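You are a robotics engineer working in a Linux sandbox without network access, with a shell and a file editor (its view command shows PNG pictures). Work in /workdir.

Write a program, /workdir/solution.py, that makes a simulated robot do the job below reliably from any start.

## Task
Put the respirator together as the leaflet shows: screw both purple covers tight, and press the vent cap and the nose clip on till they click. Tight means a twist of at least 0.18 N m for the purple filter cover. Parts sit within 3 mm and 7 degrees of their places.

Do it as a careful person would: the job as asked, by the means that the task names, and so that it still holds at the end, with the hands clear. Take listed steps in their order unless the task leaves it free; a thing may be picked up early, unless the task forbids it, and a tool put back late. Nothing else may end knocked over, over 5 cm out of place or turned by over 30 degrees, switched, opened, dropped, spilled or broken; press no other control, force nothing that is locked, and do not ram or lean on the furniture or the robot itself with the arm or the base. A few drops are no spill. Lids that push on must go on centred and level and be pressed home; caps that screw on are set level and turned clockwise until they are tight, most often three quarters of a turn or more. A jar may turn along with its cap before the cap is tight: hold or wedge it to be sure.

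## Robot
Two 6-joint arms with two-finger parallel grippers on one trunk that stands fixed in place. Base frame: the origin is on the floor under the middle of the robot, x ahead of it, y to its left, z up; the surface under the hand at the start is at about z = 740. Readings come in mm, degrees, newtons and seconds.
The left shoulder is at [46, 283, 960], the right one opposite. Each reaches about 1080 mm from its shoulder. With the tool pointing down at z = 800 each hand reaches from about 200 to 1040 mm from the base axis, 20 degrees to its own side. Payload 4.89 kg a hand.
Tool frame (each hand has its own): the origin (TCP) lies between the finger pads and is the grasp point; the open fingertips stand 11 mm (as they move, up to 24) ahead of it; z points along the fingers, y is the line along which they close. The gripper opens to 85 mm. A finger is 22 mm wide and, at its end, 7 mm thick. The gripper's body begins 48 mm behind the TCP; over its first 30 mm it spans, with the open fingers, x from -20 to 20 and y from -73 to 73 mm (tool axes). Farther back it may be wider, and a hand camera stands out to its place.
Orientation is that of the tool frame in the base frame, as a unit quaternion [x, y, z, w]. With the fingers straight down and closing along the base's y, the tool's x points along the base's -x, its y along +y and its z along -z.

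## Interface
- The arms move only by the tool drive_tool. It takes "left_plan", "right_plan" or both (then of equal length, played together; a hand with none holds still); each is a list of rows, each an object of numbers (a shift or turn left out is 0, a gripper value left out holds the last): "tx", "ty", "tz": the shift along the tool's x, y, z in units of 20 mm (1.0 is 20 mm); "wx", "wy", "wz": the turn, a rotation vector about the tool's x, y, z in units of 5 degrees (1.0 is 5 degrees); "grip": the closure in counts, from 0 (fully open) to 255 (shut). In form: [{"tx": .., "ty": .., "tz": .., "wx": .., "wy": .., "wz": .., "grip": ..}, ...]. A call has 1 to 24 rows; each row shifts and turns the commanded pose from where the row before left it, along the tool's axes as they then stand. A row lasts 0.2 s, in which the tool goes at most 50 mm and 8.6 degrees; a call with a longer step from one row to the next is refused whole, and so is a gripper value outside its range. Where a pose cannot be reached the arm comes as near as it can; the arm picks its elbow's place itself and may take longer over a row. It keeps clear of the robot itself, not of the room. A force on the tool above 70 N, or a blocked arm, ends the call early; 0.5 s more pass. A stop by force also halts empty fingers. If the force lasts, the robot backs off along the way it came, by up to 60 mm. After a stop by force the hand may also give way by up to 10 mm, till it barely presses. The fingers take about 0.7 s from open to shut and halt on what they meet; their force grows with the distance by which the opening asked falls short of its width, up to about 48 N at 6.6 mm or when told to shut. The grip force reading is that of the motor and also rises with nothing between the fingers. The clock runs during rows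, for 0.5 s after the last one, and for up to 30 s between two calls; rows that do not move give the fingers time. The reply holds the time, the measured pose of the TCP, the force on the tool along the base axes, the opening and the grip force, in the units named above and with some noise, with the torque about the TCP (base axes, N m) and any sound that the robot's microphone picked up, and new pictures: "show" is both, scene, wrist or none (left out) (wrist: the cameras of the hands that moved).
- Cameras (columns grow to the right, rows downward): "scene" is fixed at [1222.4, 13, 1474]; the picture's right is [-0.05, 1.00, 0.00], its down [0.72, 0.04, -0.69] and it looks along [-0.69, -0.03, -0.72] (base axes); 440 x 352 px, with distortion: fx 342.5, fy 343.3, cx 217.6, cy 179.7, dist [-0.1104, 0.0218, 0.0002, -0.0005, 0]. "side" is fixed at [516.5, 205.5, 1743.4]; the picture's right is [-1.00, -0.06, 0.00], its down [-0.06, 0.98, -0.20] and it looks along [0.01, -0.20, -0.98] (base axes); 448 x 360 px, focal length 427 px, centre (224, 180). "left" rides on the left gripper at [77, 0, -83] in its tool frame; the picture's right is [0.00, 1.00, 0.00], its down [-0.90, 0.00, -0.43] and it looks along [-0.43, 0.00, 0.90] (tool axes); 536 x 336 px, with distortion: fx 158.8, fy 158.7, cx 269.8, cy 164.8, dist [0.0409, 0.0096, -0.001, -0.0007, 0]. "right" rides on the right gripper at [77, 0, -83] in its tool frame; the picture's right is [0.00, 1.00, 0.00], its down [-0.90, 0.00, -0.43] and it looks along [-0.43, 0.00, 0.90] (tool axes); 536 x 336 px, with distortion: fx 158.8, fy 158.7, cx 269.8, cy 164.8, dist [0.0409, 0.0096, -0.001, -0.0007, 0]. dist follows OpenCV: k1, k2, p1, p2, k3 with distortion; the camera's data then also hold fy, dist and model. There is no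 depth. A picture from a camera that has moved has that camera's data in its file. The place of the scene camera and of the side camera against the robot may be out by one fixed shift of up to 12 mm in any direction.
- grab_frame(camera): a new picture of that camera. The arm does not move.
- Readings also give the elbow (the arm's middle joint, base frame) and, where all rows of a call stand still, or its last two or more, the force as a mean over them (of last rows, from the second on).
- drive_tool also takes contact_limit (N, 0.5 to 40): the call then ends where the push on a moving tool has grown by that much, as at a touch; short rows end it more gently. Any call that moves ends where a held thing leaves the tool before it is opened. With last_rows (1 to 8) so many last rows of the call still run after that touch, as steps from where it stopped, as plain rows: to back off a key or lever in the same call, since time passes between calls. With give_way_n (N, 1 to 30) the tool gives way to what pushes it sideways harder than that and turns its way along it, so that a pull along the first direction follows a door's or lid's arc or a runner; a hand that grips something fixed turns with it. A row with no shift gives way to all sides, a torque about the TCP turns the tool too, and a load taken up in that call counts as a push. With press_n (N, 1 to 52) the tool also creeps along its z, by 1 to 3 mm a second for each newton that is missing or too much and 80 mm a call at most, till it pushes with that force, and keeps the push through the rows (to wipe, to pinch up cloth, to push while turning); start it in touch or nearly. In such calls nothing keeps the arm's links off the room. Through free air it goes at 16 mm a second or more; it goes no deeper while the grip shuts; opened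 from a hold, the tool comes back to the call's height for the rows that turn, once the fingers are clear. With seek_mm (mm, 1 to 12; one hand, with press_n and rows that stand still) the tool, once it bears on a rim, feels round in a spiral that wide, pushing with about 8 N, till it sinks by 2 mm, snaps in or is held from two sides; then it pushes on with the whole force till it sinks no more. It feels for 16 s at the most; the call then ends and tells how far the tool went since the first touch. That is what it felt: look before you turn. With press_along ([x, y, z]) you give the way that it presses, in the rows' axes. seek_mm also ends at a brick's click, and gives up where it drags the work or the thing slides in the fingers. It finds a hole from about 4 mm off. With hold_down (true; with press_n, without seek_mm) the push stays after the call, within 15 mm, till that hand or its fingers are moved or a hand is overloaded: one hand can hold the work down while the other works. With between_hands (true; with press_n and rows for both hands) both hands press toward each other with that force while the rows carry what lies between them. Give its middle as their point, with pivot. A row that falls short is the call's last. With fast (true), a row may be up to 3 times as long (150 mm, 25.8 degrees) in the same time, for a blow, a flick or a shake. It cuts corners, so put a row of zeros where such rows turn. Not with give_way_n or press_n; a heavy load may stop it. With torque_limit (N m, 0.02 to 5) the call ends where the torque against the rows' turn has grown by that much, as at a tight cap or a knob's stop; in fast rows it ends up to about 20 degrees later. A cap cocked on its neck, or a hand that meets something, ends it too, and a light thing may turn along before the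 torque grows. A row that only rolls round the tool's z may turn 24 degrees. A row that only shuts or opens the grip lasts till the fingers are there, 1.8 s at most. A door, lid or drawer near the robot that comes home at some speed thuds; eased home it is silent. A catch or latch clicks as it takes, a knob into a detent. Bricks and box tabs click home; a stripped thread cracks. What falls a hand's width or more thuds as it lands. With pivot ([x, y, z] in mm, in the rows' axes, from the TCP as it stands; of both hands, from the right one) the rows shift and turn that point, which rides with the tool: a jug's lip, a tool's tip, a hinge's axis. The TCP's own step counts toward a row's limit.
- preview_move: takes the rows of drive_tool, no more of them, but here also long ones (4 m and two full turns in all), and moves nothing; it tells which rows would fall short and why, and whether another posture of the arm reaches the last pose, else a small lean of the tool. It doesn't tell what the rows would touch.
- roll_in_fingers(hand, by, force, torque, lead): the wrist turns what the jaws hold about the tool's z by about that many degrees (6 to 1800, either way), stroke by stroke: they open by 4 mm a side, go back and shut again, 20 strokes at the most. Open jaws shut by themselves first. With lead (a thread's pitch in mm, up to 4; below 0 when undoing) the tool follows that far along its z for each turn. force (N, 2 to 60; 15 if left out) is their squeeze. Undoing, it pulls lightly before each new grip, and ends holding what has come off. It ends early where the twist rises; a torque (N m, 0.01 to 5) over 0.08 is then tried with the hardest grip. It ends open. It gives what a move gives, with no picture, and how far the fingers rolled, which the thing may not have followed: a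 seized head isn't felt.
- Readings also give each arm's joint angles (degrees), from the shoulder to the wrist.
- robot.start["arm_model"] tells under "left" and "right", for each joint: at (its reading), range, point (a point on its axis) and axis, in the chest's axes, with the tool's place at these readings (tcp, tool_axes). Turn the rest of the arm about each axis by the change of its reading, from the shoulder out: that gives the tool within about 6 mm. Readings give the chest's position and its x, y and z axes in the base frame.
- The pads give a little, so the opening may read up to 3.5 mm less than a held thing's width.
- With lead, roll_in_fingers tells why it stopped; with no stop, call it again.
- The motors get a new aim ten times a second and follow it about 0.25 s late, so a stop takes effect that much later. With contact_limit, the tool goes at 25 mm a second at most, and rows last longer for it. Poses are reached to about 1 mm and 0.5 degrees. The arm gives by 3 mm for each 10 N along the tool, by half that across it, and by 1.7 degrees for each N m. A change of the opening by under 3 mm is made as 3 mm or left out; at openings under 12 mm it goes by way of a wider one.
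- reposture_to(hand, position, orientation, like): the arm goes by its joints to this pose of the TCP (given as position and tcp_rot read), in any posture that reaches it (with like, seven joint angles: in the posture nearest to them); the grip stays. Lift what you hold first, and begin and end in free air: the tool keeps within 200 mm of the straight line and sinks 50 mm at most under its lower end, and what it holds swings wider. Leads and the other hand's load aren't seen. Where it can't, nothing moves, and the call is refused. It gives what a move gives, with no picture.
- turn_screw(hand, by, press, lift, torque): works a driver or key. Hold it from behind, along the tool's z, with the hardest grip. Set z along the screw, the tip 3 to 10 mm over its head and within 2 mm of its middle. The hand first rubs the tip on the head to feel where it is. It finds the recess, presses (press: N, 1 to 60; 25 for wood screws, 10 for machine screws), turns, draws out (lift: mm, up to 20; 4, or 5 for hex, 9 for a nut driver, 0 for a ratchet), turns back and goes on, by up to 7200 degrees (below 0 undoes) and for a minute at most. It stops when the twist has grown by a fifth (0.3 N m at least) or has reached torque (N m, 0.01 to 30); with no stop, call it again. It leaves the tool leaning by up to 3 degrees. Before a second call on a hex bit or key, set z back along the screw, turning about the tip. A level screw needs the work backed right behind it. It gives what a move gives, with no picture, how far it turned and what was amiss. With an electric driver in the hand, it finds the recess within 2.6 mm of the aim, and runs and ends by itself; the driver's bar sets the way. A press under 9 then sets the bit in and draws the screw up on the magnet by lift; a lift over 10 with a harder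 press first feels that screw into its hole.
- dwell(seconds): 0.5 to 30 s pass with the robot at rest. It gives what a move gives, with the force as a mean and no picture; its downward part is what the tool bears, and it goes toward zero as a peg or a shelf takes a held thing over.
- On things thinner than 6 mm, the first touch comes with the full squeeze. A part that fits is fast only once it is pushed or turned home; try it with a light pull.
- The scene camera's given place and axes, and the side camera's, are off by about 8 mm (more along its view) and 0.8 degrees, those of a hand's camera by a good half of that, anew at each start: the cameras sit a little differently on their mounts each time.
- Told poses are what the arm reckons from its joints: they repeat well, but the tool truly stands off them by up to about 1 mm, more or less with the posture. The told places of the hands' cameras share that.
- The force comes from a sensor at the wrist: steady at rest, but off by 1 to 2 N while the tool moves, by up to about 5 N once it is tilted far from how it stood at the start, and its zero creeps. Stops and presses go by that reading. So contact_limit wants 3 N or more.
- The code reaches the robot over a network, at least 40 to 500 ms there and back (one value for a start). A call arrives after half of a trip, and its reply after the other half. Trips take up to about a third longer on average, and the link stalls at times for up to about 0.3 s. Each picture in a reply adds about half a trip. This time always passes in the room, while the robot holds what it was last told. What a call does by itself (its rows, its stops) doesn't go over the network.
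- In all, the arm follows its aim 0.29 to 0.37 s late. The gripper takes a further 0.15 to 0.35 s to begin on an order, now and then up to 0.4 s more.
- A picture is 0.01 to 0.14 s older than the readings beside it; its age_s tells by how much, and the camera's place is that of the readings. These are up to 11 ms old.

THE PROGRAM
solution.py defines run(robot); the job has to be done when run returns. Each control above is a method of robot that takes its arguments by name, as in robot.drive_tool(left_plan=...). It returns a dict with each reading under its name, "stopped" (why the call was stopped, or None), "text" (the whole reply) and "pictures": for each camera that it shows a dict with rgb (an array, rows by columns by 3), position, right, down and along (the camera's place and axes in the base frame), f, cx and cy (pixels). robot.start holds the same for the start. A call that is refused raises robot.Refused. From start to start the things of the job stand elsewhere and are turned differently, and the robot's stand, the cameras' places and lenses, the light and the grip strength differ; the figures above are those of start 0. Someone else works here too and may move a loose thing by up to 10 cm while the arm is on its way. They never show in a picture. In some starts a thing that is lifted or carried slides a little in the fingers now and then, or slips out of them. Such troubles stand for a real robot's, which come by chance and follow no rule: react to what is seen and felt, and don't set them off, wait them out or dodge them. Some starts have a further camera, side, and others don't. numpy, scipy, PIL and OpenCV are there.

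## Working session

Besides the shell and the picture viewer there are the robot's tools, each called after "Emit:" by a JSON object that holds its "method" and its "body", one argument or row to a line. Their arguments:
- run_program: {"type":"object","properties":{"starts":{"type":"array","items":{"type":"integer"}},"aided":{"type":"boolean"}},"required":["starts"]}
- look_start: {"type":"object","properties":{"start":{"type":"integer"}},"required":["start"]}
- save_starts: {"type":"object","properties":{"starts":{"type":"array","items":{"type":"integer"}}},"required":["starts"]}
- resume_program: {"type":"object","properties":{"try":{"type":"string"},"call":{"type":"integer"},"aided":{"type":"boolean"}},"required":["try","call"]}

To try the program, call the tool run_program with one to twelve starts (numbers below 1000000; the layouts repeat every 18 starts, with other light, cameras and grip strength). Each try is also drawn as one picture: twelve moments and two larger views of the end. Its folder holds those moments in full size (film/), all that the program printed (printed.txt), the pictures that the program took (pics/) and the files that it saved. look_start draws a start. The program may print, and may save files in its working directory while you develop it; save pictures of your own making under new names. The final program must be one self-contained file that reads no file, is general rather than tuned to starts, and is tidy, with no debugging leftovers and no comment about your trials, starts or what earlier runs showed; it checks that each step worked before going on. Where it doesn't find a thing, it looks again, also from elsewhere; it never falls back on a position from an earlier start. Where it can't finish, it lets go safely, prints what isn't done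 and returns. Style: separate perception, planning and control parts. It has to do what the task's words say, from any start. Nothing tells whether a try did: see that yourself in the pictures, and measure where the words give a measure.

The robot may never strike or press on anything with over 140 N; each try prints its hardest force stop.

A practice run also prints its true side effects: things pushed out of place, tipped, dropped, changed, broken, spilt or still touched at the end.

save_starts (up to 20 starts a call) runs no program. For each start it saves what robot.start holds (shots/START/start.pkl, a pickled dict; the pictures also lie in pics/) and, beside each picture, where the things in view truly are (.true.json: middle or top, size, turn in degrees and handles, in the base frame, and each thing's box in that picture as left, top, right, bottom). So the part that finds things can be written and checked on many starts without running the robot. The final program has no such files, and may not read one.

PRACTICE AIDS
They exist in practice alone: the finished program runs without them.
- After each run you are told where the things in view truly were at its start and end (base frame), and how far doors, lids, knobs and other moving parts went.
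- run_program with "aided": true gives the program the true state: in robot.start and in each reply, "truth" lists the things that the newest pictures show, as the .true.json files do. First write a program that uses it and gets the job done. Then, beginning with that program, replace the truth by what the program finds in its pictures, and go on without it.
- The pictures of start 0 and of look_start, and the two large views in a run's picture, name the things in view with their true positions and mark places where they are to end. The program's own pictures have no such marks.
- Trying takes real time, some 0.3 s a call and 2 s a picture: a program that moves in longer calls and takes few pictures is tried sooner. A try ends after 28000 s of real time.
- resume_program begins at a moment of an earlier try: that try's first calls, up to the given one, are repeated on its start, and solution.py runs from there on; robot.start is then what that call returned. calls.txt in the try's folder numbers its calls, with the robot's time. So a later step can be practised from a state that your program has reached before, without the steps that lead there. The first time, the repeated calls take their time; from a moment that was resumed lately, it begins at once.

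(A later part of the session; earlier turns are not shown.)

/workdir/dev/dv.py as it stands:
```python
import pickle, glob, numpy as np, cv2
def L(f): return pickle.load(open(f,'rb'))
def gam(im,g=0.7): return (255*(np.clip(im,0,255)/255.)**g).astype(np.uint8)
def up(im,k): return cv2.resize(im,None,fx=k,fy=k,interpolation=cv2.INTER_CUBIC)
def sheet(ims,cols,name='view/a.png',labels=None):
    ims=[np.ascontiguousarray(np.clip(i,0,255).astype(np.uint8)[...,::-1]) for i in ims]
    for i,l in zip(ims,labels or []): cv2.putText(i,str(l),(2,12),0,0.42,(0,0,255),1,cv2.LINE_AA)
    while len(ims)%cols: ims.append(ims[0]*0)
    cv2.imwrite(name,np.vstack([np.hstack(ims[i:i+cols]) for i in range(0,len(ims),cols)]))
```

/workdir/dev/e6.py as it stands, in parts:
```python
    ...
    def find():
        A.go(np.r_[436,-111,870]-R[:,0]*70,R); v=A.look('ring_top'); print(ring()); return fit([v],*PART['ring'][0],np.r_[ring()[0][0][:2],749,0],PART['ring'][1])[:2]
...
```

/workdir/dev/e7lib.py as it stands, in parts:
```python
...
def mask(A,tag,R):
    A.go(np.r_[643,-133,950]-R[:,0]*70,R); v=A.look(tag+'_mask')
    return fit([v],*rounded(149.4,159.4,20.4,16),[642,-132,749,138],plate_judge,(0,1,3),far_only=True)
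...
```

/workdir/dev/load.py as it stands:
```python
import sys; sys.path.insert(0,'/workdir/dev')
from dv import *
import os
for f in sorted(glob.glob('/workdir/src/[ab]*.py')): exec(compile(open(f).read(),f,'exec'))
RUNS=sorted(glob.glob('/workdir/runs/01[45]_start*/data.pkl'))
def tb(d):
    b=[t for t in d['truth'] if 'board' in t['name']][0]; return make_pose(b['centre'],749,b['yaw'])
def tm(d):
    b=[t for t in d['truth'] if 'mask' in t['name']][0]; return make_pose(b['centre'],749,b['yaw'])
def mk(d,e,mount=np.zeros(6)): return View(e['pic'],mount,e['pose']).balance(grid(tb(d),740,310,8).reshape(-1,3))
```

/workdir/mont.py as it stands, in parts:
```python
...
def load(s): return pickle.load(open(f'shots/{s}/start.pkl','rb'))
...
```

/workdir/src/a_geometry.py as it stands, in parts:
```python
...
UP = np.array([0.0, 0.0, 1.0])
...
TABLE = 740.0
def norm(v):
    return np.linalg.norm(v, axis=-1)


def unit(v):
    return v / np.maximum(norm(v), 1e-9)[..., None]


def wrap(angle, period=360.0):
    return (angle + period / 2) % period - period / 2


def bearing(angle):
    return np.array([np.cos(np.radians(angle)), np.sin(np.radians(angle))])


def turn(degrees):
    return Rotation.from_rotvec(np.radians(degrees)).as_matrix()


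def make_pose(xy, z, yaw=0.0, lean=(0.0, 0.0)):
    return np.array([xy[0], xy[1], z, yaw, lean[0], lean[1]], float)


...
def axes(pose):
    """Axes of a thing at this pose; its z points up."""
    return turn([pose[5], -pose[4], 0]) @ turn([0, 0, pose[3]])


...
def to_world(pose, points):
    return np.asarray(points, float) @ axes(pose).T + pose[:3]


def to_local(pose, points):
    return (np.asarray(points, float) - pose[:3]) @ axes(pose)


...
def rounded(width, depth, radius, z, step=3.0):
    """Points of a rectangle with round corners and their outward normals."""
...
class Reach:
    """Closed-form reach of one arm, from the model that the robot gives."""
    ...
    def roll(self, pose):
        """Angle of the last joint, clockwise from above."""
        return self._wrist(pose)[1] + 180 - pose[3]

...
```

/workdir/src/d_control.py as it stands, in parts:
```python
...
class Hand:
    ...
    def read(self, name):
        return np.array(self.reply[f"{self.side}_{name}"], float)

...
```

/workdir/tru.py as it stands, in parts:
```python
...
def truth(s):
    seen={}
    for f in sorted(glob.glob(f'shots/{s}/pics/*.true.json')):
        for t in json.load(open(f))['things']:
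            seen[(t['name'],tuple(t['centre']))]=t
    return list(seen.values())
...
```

View /workdir/view/a.png

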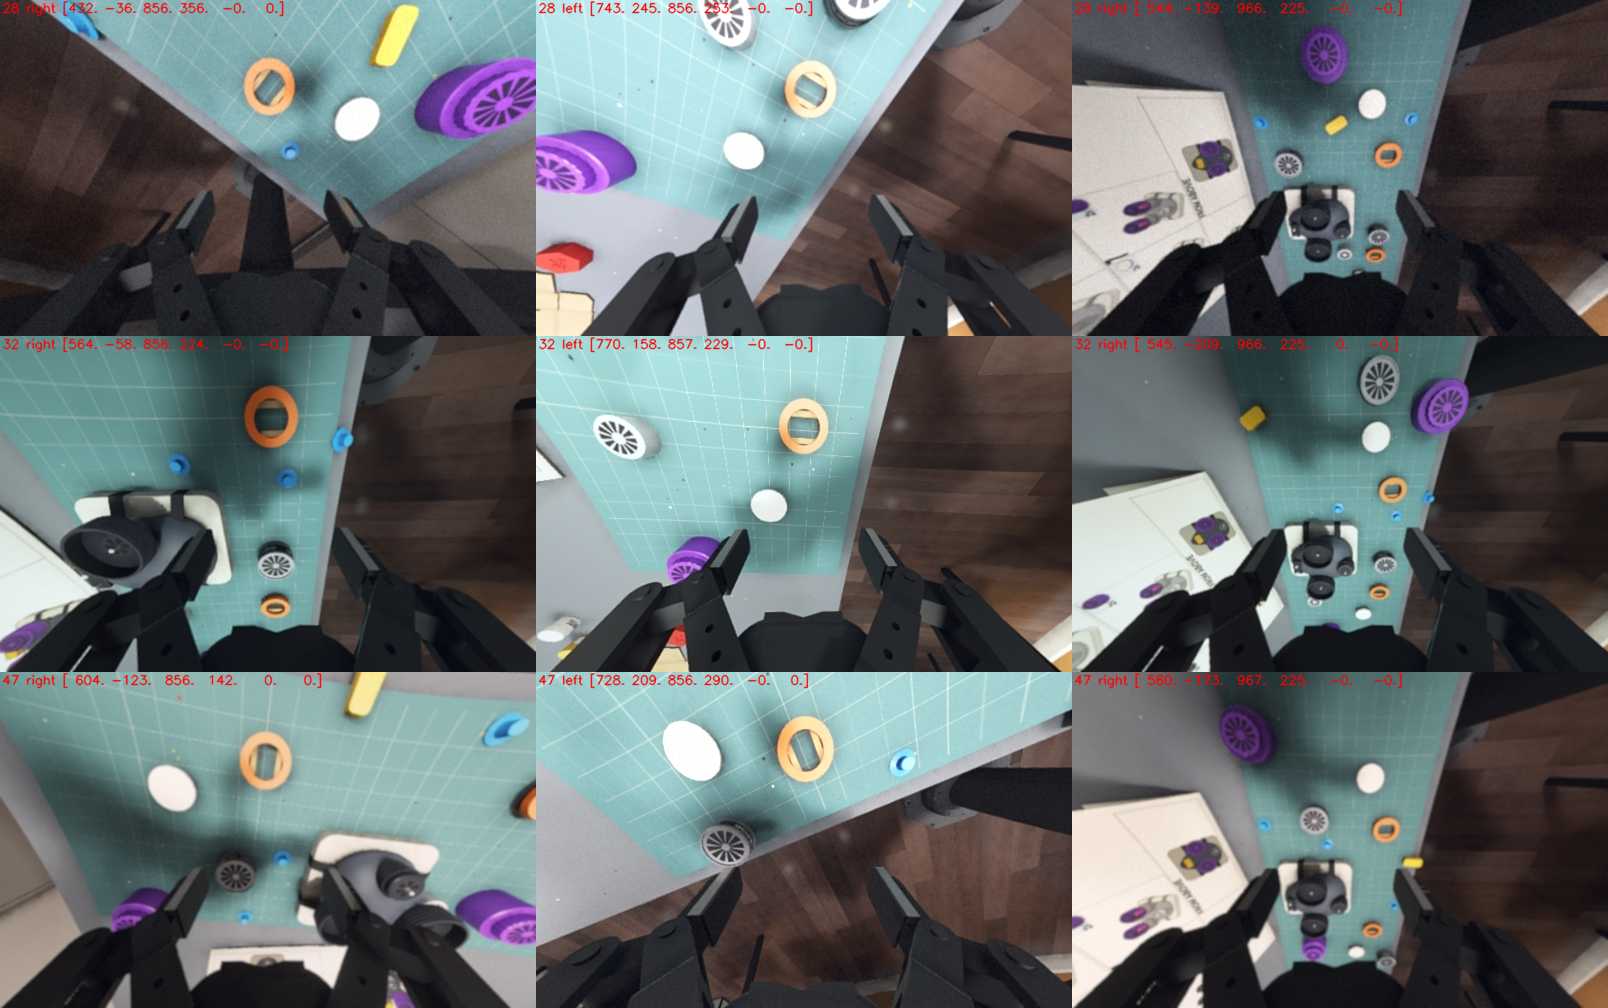

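```bash
cd /workdir; cat > src/b_view.py <<'E'

# ======================================================================================
# Perception
# ======================================================================================

FINGER_ROW = 180                            # below this row a hand's picture may show its own fingers


class View:
    """A picture with its camera; `tool` is the pose of the hand that carries the camera."""

    def __init__(self, picture, mount=np.zeros(6), tool=None):
        self.tool = tool
        self.focal = np.array([picture["f"], picture.get("fy", picture["f"])])
        self.centre = np.array([picture["cx"], picture["cy"]])
        self.distortion = np.array(picture.get("dist", np.zeros(5)), float)
        self.told_eye = np.array(picture["position"], float)
        left, _, right = np.linalg.svd(np.column_stack([picture["right"], picture["down"], picture["along"]]))
        self.told_frame = left @ right
        self.set_mount(mount)
        self.image = cv2.GaussianBlur(picture["rgb"].astype(np.float32), (0, 0), 0.6)
        self.board = self._board_colour()

    def _board_colour(self):
        colours = self.image[::3, ::3].reshape(-1, 3)
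        strength = (colours[:, 1] - colours[:, 0] - abs(colours[:, 2] - colours[:, 1])) / level(colours)
        teal = colours[strength > max(0.6 * np.percentile(strength, 97), 0.08)]
        return np.median(teal, axis=0) if len(teal) > 50 else np.array([100.0, 150.0, 150.0])

    def set_mount(self, mount):
        self.eye = self.told_eye + self.told_frame @ mount[:3]
        self.frame = self.told_frame @ turn(mount[3:])

    def project(self, points):
        local = (np.asarray(points, float) - self.eye) @ self.frame
        depth = np.maximum(local[..., 2], 1e-3)
        x, y = local[..., 0] / depth, local[..., 1] / depth
        k1, k2, p1, p2, k3 = self.distortion
        r2 = np.minimum(x * x + y * y, 5)
        gain = 1 + r2 * (k1 + r2 * (k2 + r2 * k3))
        return np.stack([x * gain + 2 * p1 * x * y + p2 * (r2 + 2 * x * x),
                         y * gain + p1 * (r2 + 2 * y * y) + 2 * p2 * x * y], -1) * self.focal + self.centre

    def sees(self, points):
        rows = self.image.shape[0] if self.tool is None else FINGER_ROW
        pixels = self.project(points)
        return np.all((pixels > 2) & (pixels < [self.image.shape[1] - 3, rows - 3]), axis=-1)

    def sample(self, pixels):
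        flat = np.clip(pixels, -9, 9999).astype(np.float32).reshape(pixels.shape[0], -1, 2)
        colours = cv2.remap(self.image, flat, None, cv2.INTER_CUBIC, borderMode=cv2.BORDER_REPLICATE)
        return np.maximum(colours, 0).reshape(*pixels.shape[:-1], 3)

    def tint(self, name, colours):
        """How much of a named tint colours have, from 0 to 1, with the board's colour as the yardstick."""
        (r, g, b), (r0, g0, b0) = (np.moveaxis(c / level(c)[..., None], -1, 0) for c in (colours, self.board))
        b = b + g0 - b0
        teal = (g - r) / (g0 - r0)
        values = {
            "teal": lambda: np.minimum(2.5 * teal - 0.75, 2 - 10 * abs(b - g)),
            "plain": lambda: np.minimum(1.75 - 2.5 * teal, 2 - 6 * np.maximum(r - g, abs(b - g))),
            "blue": lambda: np.minimum((b - g - 0.03) / 0.12, (g - r) / 0.15 - 0.5),
            "orange": lambda: np.minimum((r - b - 0.1) / 0.2, (r - g - 0.25 * (r - b)) / 0.06 + 0.5),
            "yellow": lambda: np.minimum((r - b - 0.1) / 0.2, (0.3 * (r - b) - r + g) / 0.06 + 0.5),
            "purple": lambda: (np.minimum(r, b) - g - 0.03) / 0.1,
        }
        return np.clip(values[name](), 0, 1).astype(np.float32)

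    def brightness(self, colours):
        """Against the board's, as a logarithm."""
        return np.log(level(colours) / level(self.board)).astype(np.float32)


def level(colours):
    return colours.mean(-1) + 15


def grid(pose, width, depth, cell, z=0.0):
    """Points that cover a level rectangle, as the rows and columns of a top view."""
    x, y = np.meshgrid(*(np.arange(-(size // (2 * cell)), size // (2 * cell) + 1) * cell for size in (width, depth)))
    return to_world(pose, np.dstack([x, y, np.full(x.shape, z)]))


def mean_over(image, shape):
    """At each place of a top view, the mean over a shape that is centred there."""
    return cv2.filter2D(image, -1, shape.astype(np.float32) / max(shape.sum(), 1), borderType=cv2.BORDER_REPLICATE)


def box_distance(points, width, depth, radius=0.0):
    """Signed distance from a rectangle with round corners."""
    excess = np.abs(points[..., :2]) - [width / 2 - radius, depth / 2 - radius]
    return norm(np.maximum(excess, 0)) + np.minimum(excess.max(-1), 0) - radius


def find_edges(view, points, normals, judge, reach):
    """Looks across an expected outline for its edge. Gives the edge's pixels, its normals there and weights."""
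    pixels = view.project(points)
    along = unit(view.project(points + 0.1 * np.cross(UP, normals)) - pixels)
    across = np.c_[along[:, 1], -along[:, 0]]
    across *= np.sign(((view.project(points + 0.1 * normals) - pixels) * across).sum(1))[:, None]
    steps = np.arange(-reach - 3, reach + 3.01, 0.5)
    profile = view.sample(pixels[:, None] + steps[:, None] * across[:, None])
    inner, outer, steps = profile[:, :-8], profile[:, 8:], steps[4:-4]
    slope = np.abs(((profile[:, 3:-5] - profile[:, 5:-3]) * unit(inner - outer)).sum(2))
    fitting = np.clip(judge(inner, outer), 0, 1)
    peak = np.zeros(slope.shape, bool)
    peak[:, 1:-1] = (slope[:, 1:-1] >= slope[:, :-2]) & (slope[:, 1:-1] > slope[:, 2:]) & (slope[:, 1:-1] > 2)
    score = peak * np.sqrt(slope) * fitting * np.exp(-0.5 * (steps / reach) ** 2)
    row, best = np.arange(len(pixels)), np.clip(score.argmax(1), 1, len(steps) - 2)
    before, top, after = (slope[row, best + k] for k in (-1, 0, 1))
    shift = steps[best] + np.clip(0.25 * (before - after) / np.minimum(before - 2 * top + after, -1e-6), -0.5, 0.5)
    weight = fitting[row, best] * (score[row, best] > 0) * np.minimum(1, top / 8)
    return pixels + shift[:, None] * across, across, weight


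def misfit(view, points, edges):
    pixels, across, weight = edges
    return (((view.project(points) - pixels) * across).sum(1) * weight)[weight > 0]


def fit_outline(view, outline, pose, find, free):
    """Moves the free values of a pose till an outline lies on the edges that `find` gives.

    Also tells which share of the outline was found there.
    """
    pose = pose.copy()
    for reach in (3.0, 2.0, 1.5):
        edges = find(pose, reach)

        def residuals(change):
            trial = pose.copy()
            trial[free] += change
            return np.r_[misfit(view, to_world(trial, outline), edges), 0.01 * change]

        solution = least_squares(residuals, np.zeros(len(free)), loss="cauchy", f_scale=0.2 * reach)
        pose[free] += solution.x
    off = np.abs(misfit(view, to_world(pose, outline), (edges[0], edges[1], 1.0 * (edges[2] > 0.2))))
    return pose, np.sum(off < 0.8) / len(outline)

E
cat > src/b_w_mask.py <<'E'

# ---- The board and the mask. Their poses, and those of loose parts, lie at their feet. ----

BOARD = (760.0, 330.0)
BOARD_HEIGHT = 9.0
PLATE = (149.4, 159.4, 20.4)                # the white plate that the mask is strapped to
PLATE_HEIGHT = 16.0
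PLATE_OUTLINE = rounded(*PLATE, PLATE_HEIGHT)
CUPS, VENT, NOSE = ((46.0, 0.0), (-46.0, 0.0)), (0.0, -52.0), (0.0, 46.0)
RIM = 80.0
MASK_BODY = ([(0, 0, 25, 57), (0, 0, 50, 42), (0, 58, 25, 14), (*NOSE, 45, 17), (*NOSE, 62, 15), (*VENT, 50, 19), (*VENT, 68, 17)]
             + [(*cup, z, 30) for cup in CUPS for z in (50, 65, RIM)])        # level discs: x, y, z, radius


def find_board(views):
    """The board's rough pose, with its y pointing away from the robot, or None."""
    cell = 8.0
    points = grid(make_pose((650, 0), TABLE + BOARD_HEIGHT), 1500, 1700, cell)
    seen = [view.sees(points) for view in views]
    teal = sum(view.tint("teal", view.sample(view.project(points))) * part for view, part in zip(views, seen))
    teal = (teal / np.maximum(sum(seen), 1)).astype(np.float32)
    offsets = grid(np.zeros(6), 900, 900, cell)
    best, found = 0.2, None
    for yaw in np.arange(0, 180, 1.5):
        distance = box_distance(to_local(make_pose((0, 0), 0, yaw), offsets), *BOARD)
        score = mean_over(teal, distance < 0) - 0.3 * mean_over(teal, (distance > 0) & (distance < 30))
        if score.max() > best:
            best, place = score.max(), points.reshape(-1, 3)[score.argmax()]
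            found = make_pose(place, place[2], yaw if bearing(yaw + 90) @ place[:2] > 0 else yaw + 180)
    return found


def fit_board(views, board):
    """Refines the board's pose on its edges."""
    outline, normals = rounded(*BOARD, 1.0, 0.0, step=10.0)
    board = board.copy()
    for reach in (12.0, 5.0, 2.0):
        points, out = to_world(board, outline), normals @ axes(board).T
        edges = []
        for view in views:
            pixels, across, weight = find_edges(view, points, out, lambda i, o: view.tint("teal", i) - view.tint("teal", o), reach)
            edges.append((pixels, across, weight * view.sees(points) * (((view.eye - points) * out).sum(1) < 0)))

        def residuals(change):
            trial = to_world(board + [change[0], change[1], 0, change[2], 0, 0], outline)
            return np.concatenate([misfit(view, trial, edge) for view, edge in zip(views, edges)] + [0.02 * change])

        board[[0, 1, 3]] += least_squares(residuals, np.zeros(3), loss="cauchy", f_scale=0.3 * reach).x
    return board


def hidden(eye, points, mask, discs, margin=0.0):
    """Whether the mask stands between the eye and these points."""
    eye, points = to_local(mask, eye), to_local(mask, points)
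    behind = np.zeros(points.shape[:-1], bool)
    for x, y, z, radius in discs:
        share = ((z - points[..., 2]) / (eye[2] - points[..., 2]))[..., None]
        behind |= norm((points + share * (eye - points))[..., :2] - (x, y)) < radius + margin
    return behind


def match_mask(view, near, span, yaws, discs):
    """Searches a top view around a pose for the mask's light plate and dark body. Gives a score and the pose."""
    cell = 2.5
    points = grid(make_pose(near, near[2]), 2 * span + 260, 2 * span + 260, cell, PLATE_HEIGHT)
    colours, seen = view.sample(view.project(points)), view.sees(points)
    teal = np.where(seen, view.tint("teal", colours), 0.5).astype(np.float32)
    light = (np.clip(view.brightness(colours), -0.8, 0.3) * seen).astype(np.float32)
    patch = grid(make_pose(near, near[2]), 260, 260, cell, PLATE_HEIGHT)
    best = (-np.inf, near)
    for yaw in yaws:
        pose = make_pose(near, near[2], yaw)
        distance = box_distance(to_local(pose, patch), *PLATE)
        body, bare_body = hidden(view.eye, patch, pose, discs), hidden(view.eye, patch, pose, MASK_BODY)
        plate, around = (distance < 0) & ~body, (distance > 0) & (distance < 14) & ~body
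        score = mean_over(teal, around) - mean_over(teal, plate) + mean_over(light, plate) - mean_over(light, bare_body)
        score[norm(points[..., :2] - near[:2]) > span] = -np.inf
        best = max(best, (score.max(), make_pose(points.reshape(-1, 3)[score.argmax()], near[2], yaw)), key=lambda b: b[0])
    return best


def plate_edges(view, mask, discs, reach):
    """The plate's edges that face away from the camera: there nothing but its top meets the board."""
    points, out = to_world(mask, PLATE_OUTLINE[0]), PLATE_OUTLINE[1] @ axes(mask).T

    def judge(inner, outer):
        return np.minimum(2 * (view.tint("plain", inner) - view.tint("plain", outer)) - 0.3,
                          (view.brightness(inner) - view.brightness(outer) + 0.25) / 0.15)

    pixels, across, weight = find_edges(view, points, out, judge, reach)
    far = ((view.eye - points) * out).sum(1) < -3
    return pixels, across, weight * far * view.sees(points) * ~hidden(view.eye, points, mask, discs, 1.5)


def fit_mask(view, mask, discs):
    return fit_outline(view, PLATE_OUTLINE[0], mask, lambda pose, reach: plate_edges(view, pose, discs, reach), [0, 1, 3])


def calibrate(views, mask, discs):
    """Finds how a hand's camera sits on its mount, and the mask's pose, from several views of the plate."""
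    yaws = mask[3] + np.arange(-9, 10, 3)
    poses = [fit_mask(view, match_mask(view, mask, 35, yaws, discs)[1], discs)[0] for view in views]
    edges = [plate_edges(view, pose, discs, 2.0) for view, pose in zip(views, poses)]

    def placed(values):
        for view in views:
            view.set_mount(values[:6])
        return mask + [values[6], values[7], 0, values[8], 0, 0]

    def residuals(values):
        points = to_world(placed(values), PLATE_OUTLINE[0])
        return np.concatenate([misfit(view, points, edge) for view, edge in zip(views, edges)] + [0.05 * values[:6]])

    values = np.zeros(9)
    for scale in (3.0, 0.6, 0.3):
        solution = least_squares(residuals, values, loss="cauchy", f_scale=scale)
        values = solution.x
        edges = [plate_edges(view, placed(values), discs, 1.5 + scale / 2) for view in views]
    return values[:6], placed(values), np.sum(np.abs(solution.fun) < 0.5) / len(views) / len(PLATE_OUTLINE[0])

E
cat >> dev/load.py <<'E'
def mk(d,e,mount=np.zeros(6)): return View(e['pic'],mount,e['pose'])
E
cat > dev/t_cal.py <<'E'
exec(open('dev/load.py').read())
import time
np.set_printoptions(suppress=True,linewidth=200,precision=2)
for s in range(18):
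    d=L(f'shots/{s}/start.pkl'); from tru import truth
    t=time.time(); b=find_board([View(p,tool=None if k in('scene','side') else np.zeros(6)) for k,p in d['pictures'].items()])
    T=[t for t in truth(s) if 'board' in t['name']][0]; print(s,(b[:2]-T['centre'][:2]).round(),wrap(b[3]-T['yaw']),end=' | ')
print(time.time()-t)
out={}
for f in RUNS:
    d=L(f); M=tm(d); o={}
    for side in('right','left'):
        vs=[mk(d,e) for e in d['log'] if e['tag']=='plate' and e['side']==side]; t=time.time()
        near=M+[8,-9,0,0,0,0]; sc=[match_mask(vs[0],near,35,M[3]+k+np.arange(-44,45,4),MASK_BODY) for k in(0,90,180,270)]
        mount,m,q=calibrate(vs,sc[0][1],MASK_BODY); per=[fit_mask(v,m,MASK_BODY) for v in vs]; o[side]=(mount,m)
        print(f.split('start')[1][:2],side[0],np.array([x[0] for x in sc]),mount,(m-M)[[0,1,3]],round(q,2),'per view',np.array([norm((p[0]-m)[:2]) for p in per]).max().round(2),min(p[1] for p in per).round(2),round(time.time()-t,1))
    vs=[mk(d,e,o[e['side']][0]) for e in d['log'] if e['tag']=='survey']
    print('     board',(fit_board(vs,tb(d)+[9,-7,0,1.5,0,0])-tb(d))[[0,1,3]]); out[f]=o
pickle.dump(out,open('dev/mounts.pkl','wb'))
E
PYTHONPATH=. python3 dev/t_cal.py
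```

```text
Traceback (most recent call last):
  File "/workdir/dev/t_cal.py", line 1, in <module>
    exec(open('dev/load.py').read())
    ~~~~^^^^^^^^^^^^^^^^^^^^^^^^^^^^
  File "<string>", line 2, in <module>
  File "/workdir/dev/dv.py", line 1, in <module>
    import pickle, glob, numpy as np, cv2
ModuleNotFoundError: No module named 'cv2'
```

```bash
cd /workdir; sed -i "s#^import sys; sys.path.insert(0,'/workdir/dev')#import sys; sys.path.insert(0,'/workdir/dev'); sys.path.insert(0,'/workdir')#" dev/load.py; python3 dev/t_cal.py
```

```text
0 [ 8. -7.] 0.0 | 1 [ 6. -3.] 0.0 | 2 [ 9. -6.] 0.0 | 3 [ 4. -1.] 0.0 | 4 [-12.  -3.] 0.0 | 5 [-15.   2.] 0.0 | 6 [ 9. 10.] 0.0 | 7 [ 4. -1.] 0.0 | 8 [-1. -4.] 0.0 | 9 [-2.  4.] 0.0 | 10 [ 9. -6.] 0.0 | 11 [6. 5.] 0.0 | 12 [1. 9.] 0.0 | 13 [-4.  0.] 1.5 | 14 [-7. -7.] 0.0 | 15 [-4.  5.] 0.0 | 16 [17.  1.] 0.0 | 17 [-10.  -1.] 0.0 | 1.3045077323913574
19 r [1.23 0.76 1.17 0.7 ] [ 2.55 -5.01  5.76 -0.12  0.28 -0.03] [ 0.15 -0.62 -0.13] 0.5 per view 0.82 0.45 5.4
19 l [1.15 0.67 1.09 0.64] [2.07 2.15 0.6  0.5  0.01 0.05] [-0.57  0.04 -0.09] 0.57 per view 0.77 0.44 3.9
     board [7.85 4.35 0.05]
26 r [1.25 0.76 1.18 0.69] [ 6.57  3.86  8.39 -0.36 -0.19  0.51] [0.61 0.11 0.07] 0.51 per view 0.63 0.42 4.4
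26 l [1.2  0.71 1.15 0.69] [-6.31  0.96  1.51  0.09 -0.06  0.04] [-0.68  0.83  0.17] 0.59 per view 0.46 0.46 3.8
     board [7.75 6.75 0.3 ]
21 r [1.38 0.79 1.31 0.73] [ 0.22  4.01 -1.72 -0.71 -0.05  0.36] [-0.17 -0.85 -0.06] 0.5 per view 1.12 0.48 4.2
21 l [1.12 0.72 1.06 0.71] [ 6.59 -4.26  0.15 -0.13  0.09  0.2 ] [-0.32 -0.84 -0.01] 0.56 per view 0.91 0.47 4.9
     board [2.88 2.76 0.36]
24 r [1.21 0.65 1.11 0.71] [-3.   -1.75  0.57 -0.36  0.07  0.04] [-0.97  1.2   0.06] 0.48 per view 0.76 0.36 5.7
24 l [0.99 0.61 0.92 0.64] [ 4.22  3.94  3.37 -0.21 -0.21 -0.36] [ 0.46  0.13 -0.18] 0.51 per view 0.46 0.35 4.3
     board [ 2.71  1.11 -0.22]
27 r [1.37 0.82 1.29 0.75] [-6.26  4.01  4.61 -0.52  0.34 -0.12] [-1.06  1.41  0.03] 0.53 per view 0.77 0.45 4.3
27 l [1.11 0.72 1.06 0.72] [-1.17 -7.18  0.54  0.   -0.05 -0.02] [ 0.17  0.86 -0.12] 0.57 per view 0.45 0.46 3.5
     board [ 0.45 -2.25 -0.08]
28 r [1.44 0.8  1.36 0.74] [-0.47  1.23 -2.08 -0.16  0.57  0.27] [-0.23 -0.86  0.06] 0.53 per view 0.76 0.46 4.3
28 l [1.17 0.72 1.13 0.72] [-5.19 -2.67 -1.33 -0.11  0.04  0.56] [-0.04 -0.32  0.08] 0.57 per view 0.7 0.47 4.1
     board [ 5.85  3.32 -0.06]
31 r [1.2  0.64 1.18 0.66] [ 1.82 -3.61  7.75 -0.55  0.54 -0.11] [ 0.5   0.9  -0.44] 0.5 per view 0.78 0.31 3.9
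31 l [1.13 0.64 1.09 0.71] [ 2.6   5.81  2.4  -0.03 -0.22 -0.1 ] [ 1.01 -0.57 -0.41] 0.56 per view 0.89 0.42 4.4
     board [ 1.17  2.6  -0.68]
32 r [1.3  0.76 1.22 0.69] [-1.29  0.44  6.09 -0.48 -0.19  0.62] [0.14 0.48 0.15] 0.52 per view 0.61 0.44 4.4
32 l [1.21 0.77 1.15 0.74] [ 1.08  0.44 -3.85  0.24  0.25  0.41] [0.7  0.8  0.02] 0.58 per view 0.65 0.48 3.5
     board [ 4.91  3.4  -0.02]
35 r [1.32 0.75 1.24 0.69] [ 0.46  0.02  1.26 -0.3   0.2  -0.24] [-1.42 -0.47  0.17] 0.53 per view 1.07 0.46 5.7
35 l [1.14 0.7  1.09 0.7 ] [-0.99 -1.52  2.23 -0.2   0.14 -0.2 ] [-0.31  0.72  0.28] 0.57 per view 0.54 0.47 5.6
     board [4.33 2.79 0.09]
38 r [1.17 0.69 1.12 0.63] [ 1.32 -2.05  9.13 -0.25  0.01  0.44] [-0.06  0.33 -0.12] 0.5 per view 1.33 0.42 6.2
38 l [1.21 0.71 1.15 0.69] [ 2.38  2.52  1.17 -0.11 -0.09 -0.55] [-0.04 -0.23  0.18] 0.58 per view 0.61 0.46 6.1
     board [1.94 3.3  0.41]
41 r [1.4  0.69 1.39 0.69] [-2.17 -6.34 -5.02 -0.03  0.61  0.16] [-0.06  0.32  0.17] 0.55 per view 0.9 0.3 6.3
41 l [1.05 0.56 1.04 0.64] [-1.71 -7.2  -0.74  0.05 -0.12 -0.28] [ 0.07 -0.63 -0.08] 0.55 per view 0.6 0.41 6.0
     board [1.25 0.91 0.28]
47 r [1.38 0.77 1.29 0.71] [ 1.3  -2.42  1.37  0.09  1.08 -0.54] [ 0.34 -0.56  0.19] 0.53 per view 0.61 0.44 6.2
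47 l [0.99 0.65 0.93 0.63] [ 0.82  0.62 13.41 -0.18  0.   -0.41] [ 0.01 -0.14  0.1 ] 0.5 per view 0.98 0.44 4.8
     board [5.44 3.72 0.57]
```

```bash
cd /workdir; cat > dev/t_cal2.py <<'E'
exec(open('dev/load.py').read())
np.set_printoptions(suppress=True,linewidth=200,precision=2)
MO=L('dev/mounts.pkl'); ims=[]
for f in [RUNS[i] for i in (2,9,11)]:
    d=L(f)
    for side in('right','left'):
        mount,m=MO[f][side]; R=Reach(d['start'],side)
        print(f[-16:-9],side)
        for e in d['log']:
            if e['tag']=='plate' and e['side']==side:
                v=mk(d,e,mount); p,q=fit_mask(v,m,MASK_BODY); ed=plate_edges(v,p,MASK_BODY,1.5)
                p2,_=fit_outline(v,PLATE_OUTLINE[0],m,lambda pose,reach:plate_edges(v,pose,MASK_BODY,reach),[0,1,2,3])
                print('   ',int(R.roll(e['pose'])),int(v.eye[2]-749),int(norm(e['pose'][4:])),(p-m)[[0,1,3]],round(q,2),np.median(abs(misfit(v,to_world(p,PLATE_OUTLINE[0]),ed))).round(2),(p2-m)[:4],e['pic'].get('age_s'))
                if len(ims)<12 and v.eye[2]<1000: ims+=[gam(v.sample(v.project(grid(m,200,200,.5,z))))[::-1] for z in(16,66)]
sheet(ims[:8],4)
E
python3 dev/t_cal2.py
```

```text
start21 right
    -152 232 0 [-0.39  0.07 -0.05] 0.54 0.11 [-0.35  0.04 -0.31 -0.06] 0.034
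    -150 311 15 [ 1.09  0.26 -0.1 ] 0.55 0.11 [ 0.9   0.23  0.83 -0.08] 0.03
    -85 312 0 [-0.18 -0.03  0.02] 0.66 0.18 [-0.2   0.14  0.97  0.02] 0.024
    -81 231 11 [ 0.22 -0.59 -0.03] 0.48 0.07 [ 0.22 -0.6  -0.01 -0.02] 0.048
    0 233 0 [0.02 0.13 0.02] 0.55 0.08 [ 0.01  0.12 -0.19 -0.02] 0.04
    0 302 0 [ 0.22  0.17 -0.01] 0.64 0.09 [ 0.26  0.18  0.4  -0.01] 0.023
    85 232 0 [ 0.09 -0.21 -0.01] 0.51 0.07 [ 0.1  -0.2   0.05 -0.01] 0.026
    81 312 11 [-0.53  0.58 -0.04] 0.68 0.22 [-0.48  0.43  1.39 -0.04] 0.036
    152 312 0 [-0.24  0.   -0.02] 0.68 0.07 [-0.27 -0.01  0.3  -0.02] 0.03
    150 232 15 [ 0.64  0.62 -0.  ] 0.48 0.07 [ 0.62  0.62  0.02 -0.  ] 0.022
start21 left
    150 228 15 [0.9  0.12 0.07] 0.48 0.11 [0.7  0.11 0.52 0.02] 0.041
    152 307 0 [-0.24 -0.11  0.01] 0.66 0.06 [-0.26 -0.11  0.17  0.02] 0.038
    81 308 12 [0.08 0.47 0.01] 0.64 0.05 [ 0.09  0.48 -0.05  0.02] 0.042
    85 227 0 [-0.01 -0.13  0.  ] 0.6 0.09 [-0.   -0.13 -0.08  0.01] 0.042
    0 297 0 [-0.18 -0.09  0.02] 0.67 0.06 [-0.18 -0.09  0.    0.02] 0.034
    0 227 0 [0.21 0.07 0.02] 0.56 0.09 [ 0.21  0.08 -0.07  0.02] 0.035
    -81 228 11 [-0.15 -0.34 -0.02] 0.49 0.07 [-0.16 -0.21  0.38 -0.01] 0.04
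    -85 308 0 [-0.04  0.21  0.02] 0.67 0.08 [-0.03  0.2  -0.17  0.02] 0.02
    -150 308 15 [ 0.45 -0.62  0.08] 0.47 0.08 [ 0.37 -0.51  0.47  0.07] 0.028
    -152 227 0 [0.01 0.17 0.  ] 0.61 0.09 [-0.02  0.19  0.15  0.  ] 0.028
start38 right
    -152 220 0 [-0.45  0.15  0.01] 0.51 0.08 [-0.47  0.17  0.11  0.03] 0.137
    -150 300 16 [ 1.26  0.41 -0.09] 0.52 0.15 [ 0.66  0.47  1.88 -0.08] 0.13
    -85 300 0 [-0.31 -0.11 -0.08] 0.66 0.11 [-0.34 -0.07  0.3  -0.04] 0.135
    -81 220 11 [ 0.14 -0.33 -0.06] 0.46 0.09 [ 0.14 -0.39 -0.15 -0.06] 0.118
    0 220 0 [0.05 0.13 0.04] 0.5 0.14 [ 0.07  0.15 -0.42 -0.01] 0.133
    0 290 0 [ 0.28  0.07 -0.02] 0.62 0.07 [ 0.29  0.1   0.26 -0.01] 0.116
    85 220 0 [ 0.11 -0.21  0.01] 0.48 0.08 [ 0.11 -0.22 -0.07 -0.  ] 0.122
    81 300 11 [-0.21  0.44 -0.03] 0.63 0.07 [-0.19  0.42  0.28 -0.02] 0.111
    152 300 0 [-0.16 -0.04  0.  ] 0.67 0.06 [-0.17 -0.05  0.22 -0.02] 0.139
    150 220 16 [ 0.46  0.36 -0.06] 0.42 0.07 [ 0.49  0.38 -0.08 -0.06] 0.122
start38 left
    150 229 15 [ 0.61 -0.03  0.04] 0.46 0.1 [ 0.5  -0.06  0.3   0.02] 0.135
    153 309 0 [-0.23 -0.09  0.01] 0.67 0.04 [-0.23 -0.1   0.02  0.02] 0.125
    82 308 11 [0.14 0.54 0.  ] 0.68 0.06 [ 0.13  0.53  0.25 -0.  ] 0.129
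    85 229 0 [-0.05 -0.06  0.02] 0.56 0.06 [-0.06 -0.07  0.14  0.02] 0.132
    0 299 0 [ 0.15 -0.06 -0.  ] 0.65 0.07 [ 0.15 -0.06  0.   -0.  ] 0.138
    0 229 0 [ 0.03 -0.03 -0.  ] 0.52 0.08 [ 0.03 -0.02 -0.17  0.01] 0.131
    -81 229 12 [-0.09 -0.18  0.02] 0.52 0.08 [-0.06 -0.07  0.31  0.01] 0.116
    -85 309 0 [-0.06  0.02 -0.01] 0.67 0.06 [-0.07 -0.01 -0.23 -0.01] 0.119
    -150 308 15 [ 0.17 -0.38  0.02] 0.56 0.08 [ 0.14 -0.35  0.22  0.04] 0.134
    -153 230 0 [-0.08  0.17  0.04] 0.62 0.09 [-0.12  0.2   0.22  0.06] 0.137
start47 right
    -152 227 0 [-0.41  0.01  0.01] 0.53 0.11 [-0.41  0.02  0.05  0.03] 0.027
    -150 307 16 [ 0.59 -0.12 -0.  ] 0.53 0.13 [ 0.46 -0.07  0.62 -0.07] 0.033
    -85 307 0 [-0.19  0.04 -0.12] 0.66 0.13 [-0.17  0.06  0.43 -0.11] 0.05
    -81 228 12 [-0.16 -0.54  0.05] 0.47 0.1 [-0.11 -0.54 -0.12  0.04] 0.021
    0 227 0 [ 0.05  0.06 -0.05] 0.55 0.11 [ 0.05  0.07  0.06 -0.04] 0.039
    0 297 0 [ 0.18 -0.    0.01] 0.67 0.13 [0.24 0.03 0.47 0.  ] 0.03
    85 227 0 [ 0.13 -0.25  0.02] 0.52 0.16 [ 0.13 -0.19 -0.36  0.04] 0.041
    81 307 12 [-0.12  0.48 -0.01] 0.62 0.11 [-0.09  0.42  0.35 -0.02] 0.022
    153 307 0 [-0.15 -0.04  0.06] 0.67 0.1 [-0.2  -0.05  0.49  0.06] 0.045
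    150 227 16 [0.43 0.41 0.04] 0.44 0.06 [ 0.46  0.42 -0.09  0.04] 0.047
start47 left
    151 215 15 [0.45 0.   0.09] 0.44 0.11 [0.36 0.01 0.25 0.07] 0.045
    153 297 0 [-0.1  -0.13  0.03] 0.67 0.07 [-0.12 -0.12  0.21  0.03] 0.04
    82 296 12 [0.02 0.28 0.02] 0.67 0.07 [ 0.03  0.28 -0.15  0.01] 0.027
    86 217 0 [-0.32 -0.36 -0.04] 0.49 0.07 [-0.32 -0.36 -0.04 -0.03] 0.042
    -82 216 12 [-0.01 -0.08  0.02] 0.48 0.07 [-0.01 -0.09 -0.03  0.02] 0.027
    -85 297 0 [ 0.12  0.18 -0.  ] 0.67 0.07 [ 0.12  0.18 -0.02 -0.01] 0.045
    -151 296 16 [ 0.47 -0.86  0.05] 0.49 0.08 [ 0.38 -0.72  0.59  0.06] 0.049
    -153 216 0 [-0.24  0.29 -0.01] 0.52 0.08 [-0.25  0.3   0.07 -0.  ] 0.051
```

View /workdir/view/a.png

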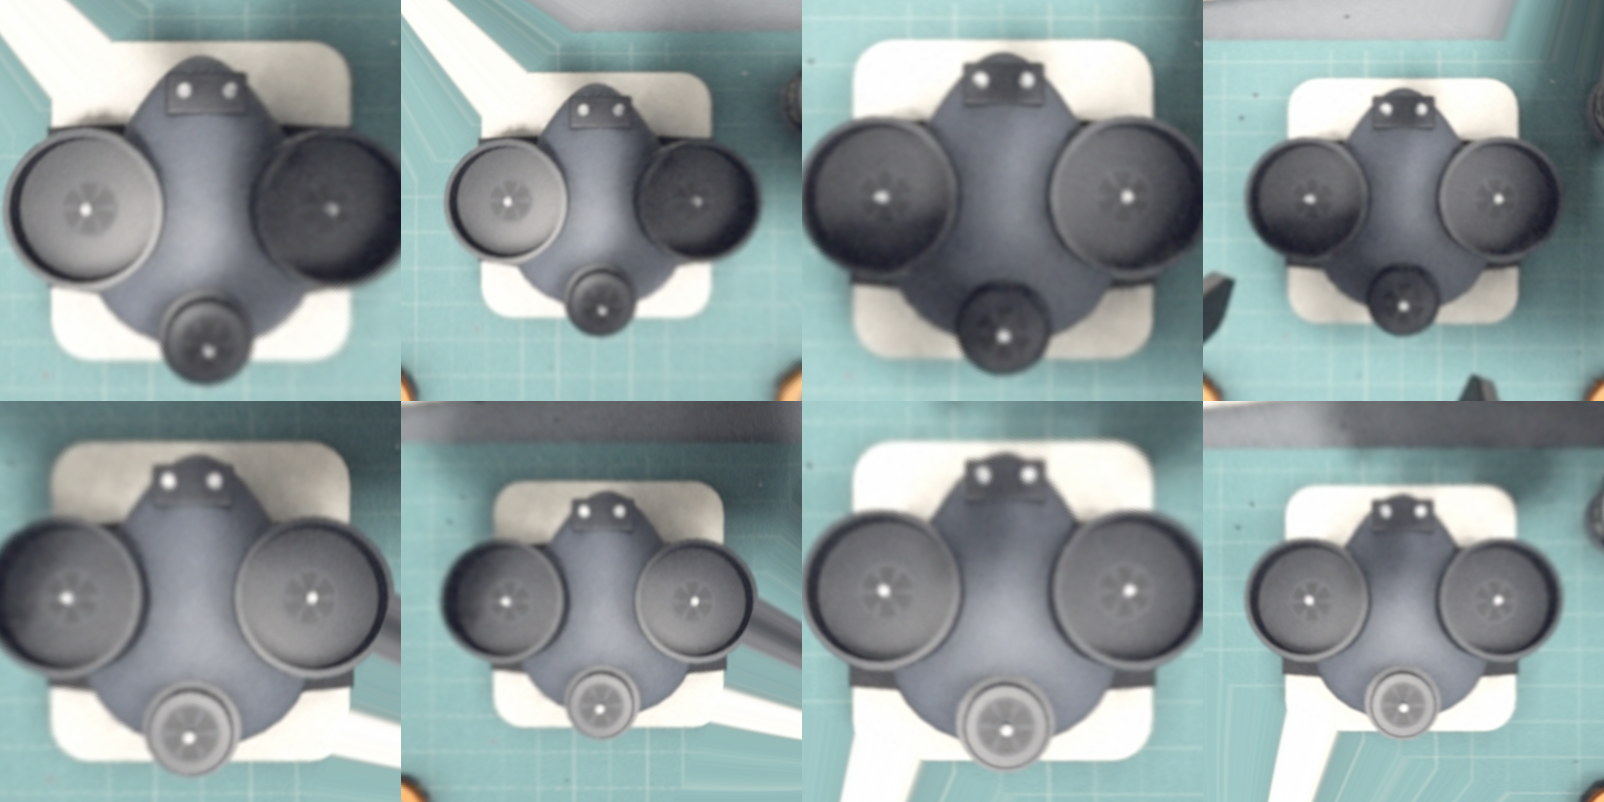

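```bash
cd /workdir; cat > dev/t_cal3.py <<'E'
exec(open('dev/load.py').read())
np.set_printoptions(suppress=True,linewidth=200,precision=2)
MO=L('dev/mounts.pkl'); res=[]
P0=PLATE_OUTLINE[0]
for f in RUNS:
    d=L(f)
    for side in('right','left'):
        mount,m=MO[f][side]; vs=[mk(d,e,mount) for e in d['log'] if e['tag']=='plate' and e['side']==side]
        E=[plate_edges(v,fit_mask(v,m,MASK_BODY)[0],MASK_BODY,1.5) for v in vs]
        def pts(x): return to_world(m+[x[6],x[7],x[9],x[8],0,0],P0*[1+x[10]/149.4,1+x[11]/159.4,1])
        def r(x):
            for v in vs: v.set_mount(x[:6])
            return np.concatenate([misfit(v,pts(x),e) for v,e in zip(vs,E)]+[0.01*x[:6]])
        s=least_squares(r,np.r_[mount,np.zeros(6)],loss='cauchy',f_scale=.3); res.append(s.x)
        print(f[-16:-9],side[0],s.x[:6],'dz,w,h',s.x[9:],np.median(abs(s.fun)).round(3))
res=np.array(res); print(res.mean(0),res.std(0))
E
python3 dev/t_cal3.py
```

```text
start19 r [ 2.65 -3.64  2.58 -0.1   0.26 -0.06] dz,w,h [3.24 0.21 0.15] 0.084
start19 l [ 2.21  2.72 -2.18  0.41  0.01 -0.02] dz,w,h [2.   0.53 0.62] 0.091
start26 r [ 6.29  5.16  4.68 -0.37 -0.11  0.49] dz,w,h [2.6  0.83 0.93] 0.108
start26 l [-6.22  1.55 -0.05  0.1  -0.08  0.04] dz,w,h [1.17 0.36 0.39] 0.096
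start21 r [-0.27  5.93 -6.56 -0.7   0.08  0.33] dz,w,h [2.78 1.58 1.69] 0.101
start21 l [ 6.74 -3.09 -2.57 -0.14  0.05  0.18] dz,w,h [ 3.57 -0.34 -0.34] 0.086
start24 r [-3.02 -0.42 -2.39 -0.32  0.07  0.04] dz,w,h [2.39 0.5  0.64] 0.103
start24 l [ 4.27  4.5   2.12 -0.2  -0.23 -0.36] dz,w,h [ 1.61 -0.15 -0.11] 0.098
start27 r [-6.62  5.36  1.35 -0.5   0.42 -0.16] dz,w,h [2.99 0.41 0.35] 0.1
start27 l [-1.04 -6.42 -1.26  0.01 -0.06 -0.05] dz,w,h [1.78 0.19 0.18] 0.084
start28 r [-0.81  2.65 -6.55 -0.21  0.62  0.32] dz,w,h [2.82 1.15 1.31] 0.093
start28 l [-5.19 -1.54 -4.13 -0.11  0.01  0.63] dz,w,h [2.66 0.32 0.3 ] 0.091
start31 r [ 2.05 -2.52  4.5  -0.58  0.51 -0.15] dz,w,h [2.52 0.51 0.7 ] 0.093
start31 l [ 2.66  6.39 -0.24 -0.11 -0.23 -0.1 ] dz,w,h [1.81 0.57 0.62] 0.092
start32 r [-1.64  1.68  2.81 -0.48 -0.09  0.55] dz,w,h [2.8  0.46 0.5 ] 0.092
start32 l [ 1.4   1.23 -6.24  0.22  0.2   0.35] dz,w,h [2.36 0.22 0.11] 0.104
start35 r [ 0.17  1.42 -2.28 -0.29  0.23 -0.17] dz,w,h [3.   0.56 0.57] 0.091
start35 l [-0.82 -0.76  0.06 -0.22  0.1  -0.21] dz,w,h [2.02 0.23 0.22] 0.09
start38 r [ 1.08 -0.97  5.23 -0.32  0.07  0.43] dz,w,h [2.32 1.17 1.17] 0.105
start38 l [ 2.49  3.42 -0.98 -0.1  -0.13 -0.51] dz,w,h [ 2.51 -0.03 -0.09] 0.08
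start41 r [-2.03 -5.46 -8.06 -0.09  0.56  0.21] dz,w,h [2.42 0.55 0.55] 0.09
start41 l [-1.89 -6.44 -3.5  -0.   -0.1  -0.21] dz,w,h [2.33 0.33 0.44] 0.1
start47 r [ 1.06 -1.27 -2.15  0.06  1.11 -0.49] dz,w,h [2.08 1.13 1.13] 0.11
start47 l [ 1.05  1.05 10.06 -0.33 -0.04 -0.43] dz,w,h [2.69 0.44 0.46] 0.101
[ 0.19  0.44 -0.66 -0.18  0.14  0.03 -0.06 -0.01  0.02  2.44  0.49  0.52] [3.34 3.71 4.23 0.25 0.31 0.32 0.05 0.04 0.05 0.53 0.43 0.46]
```

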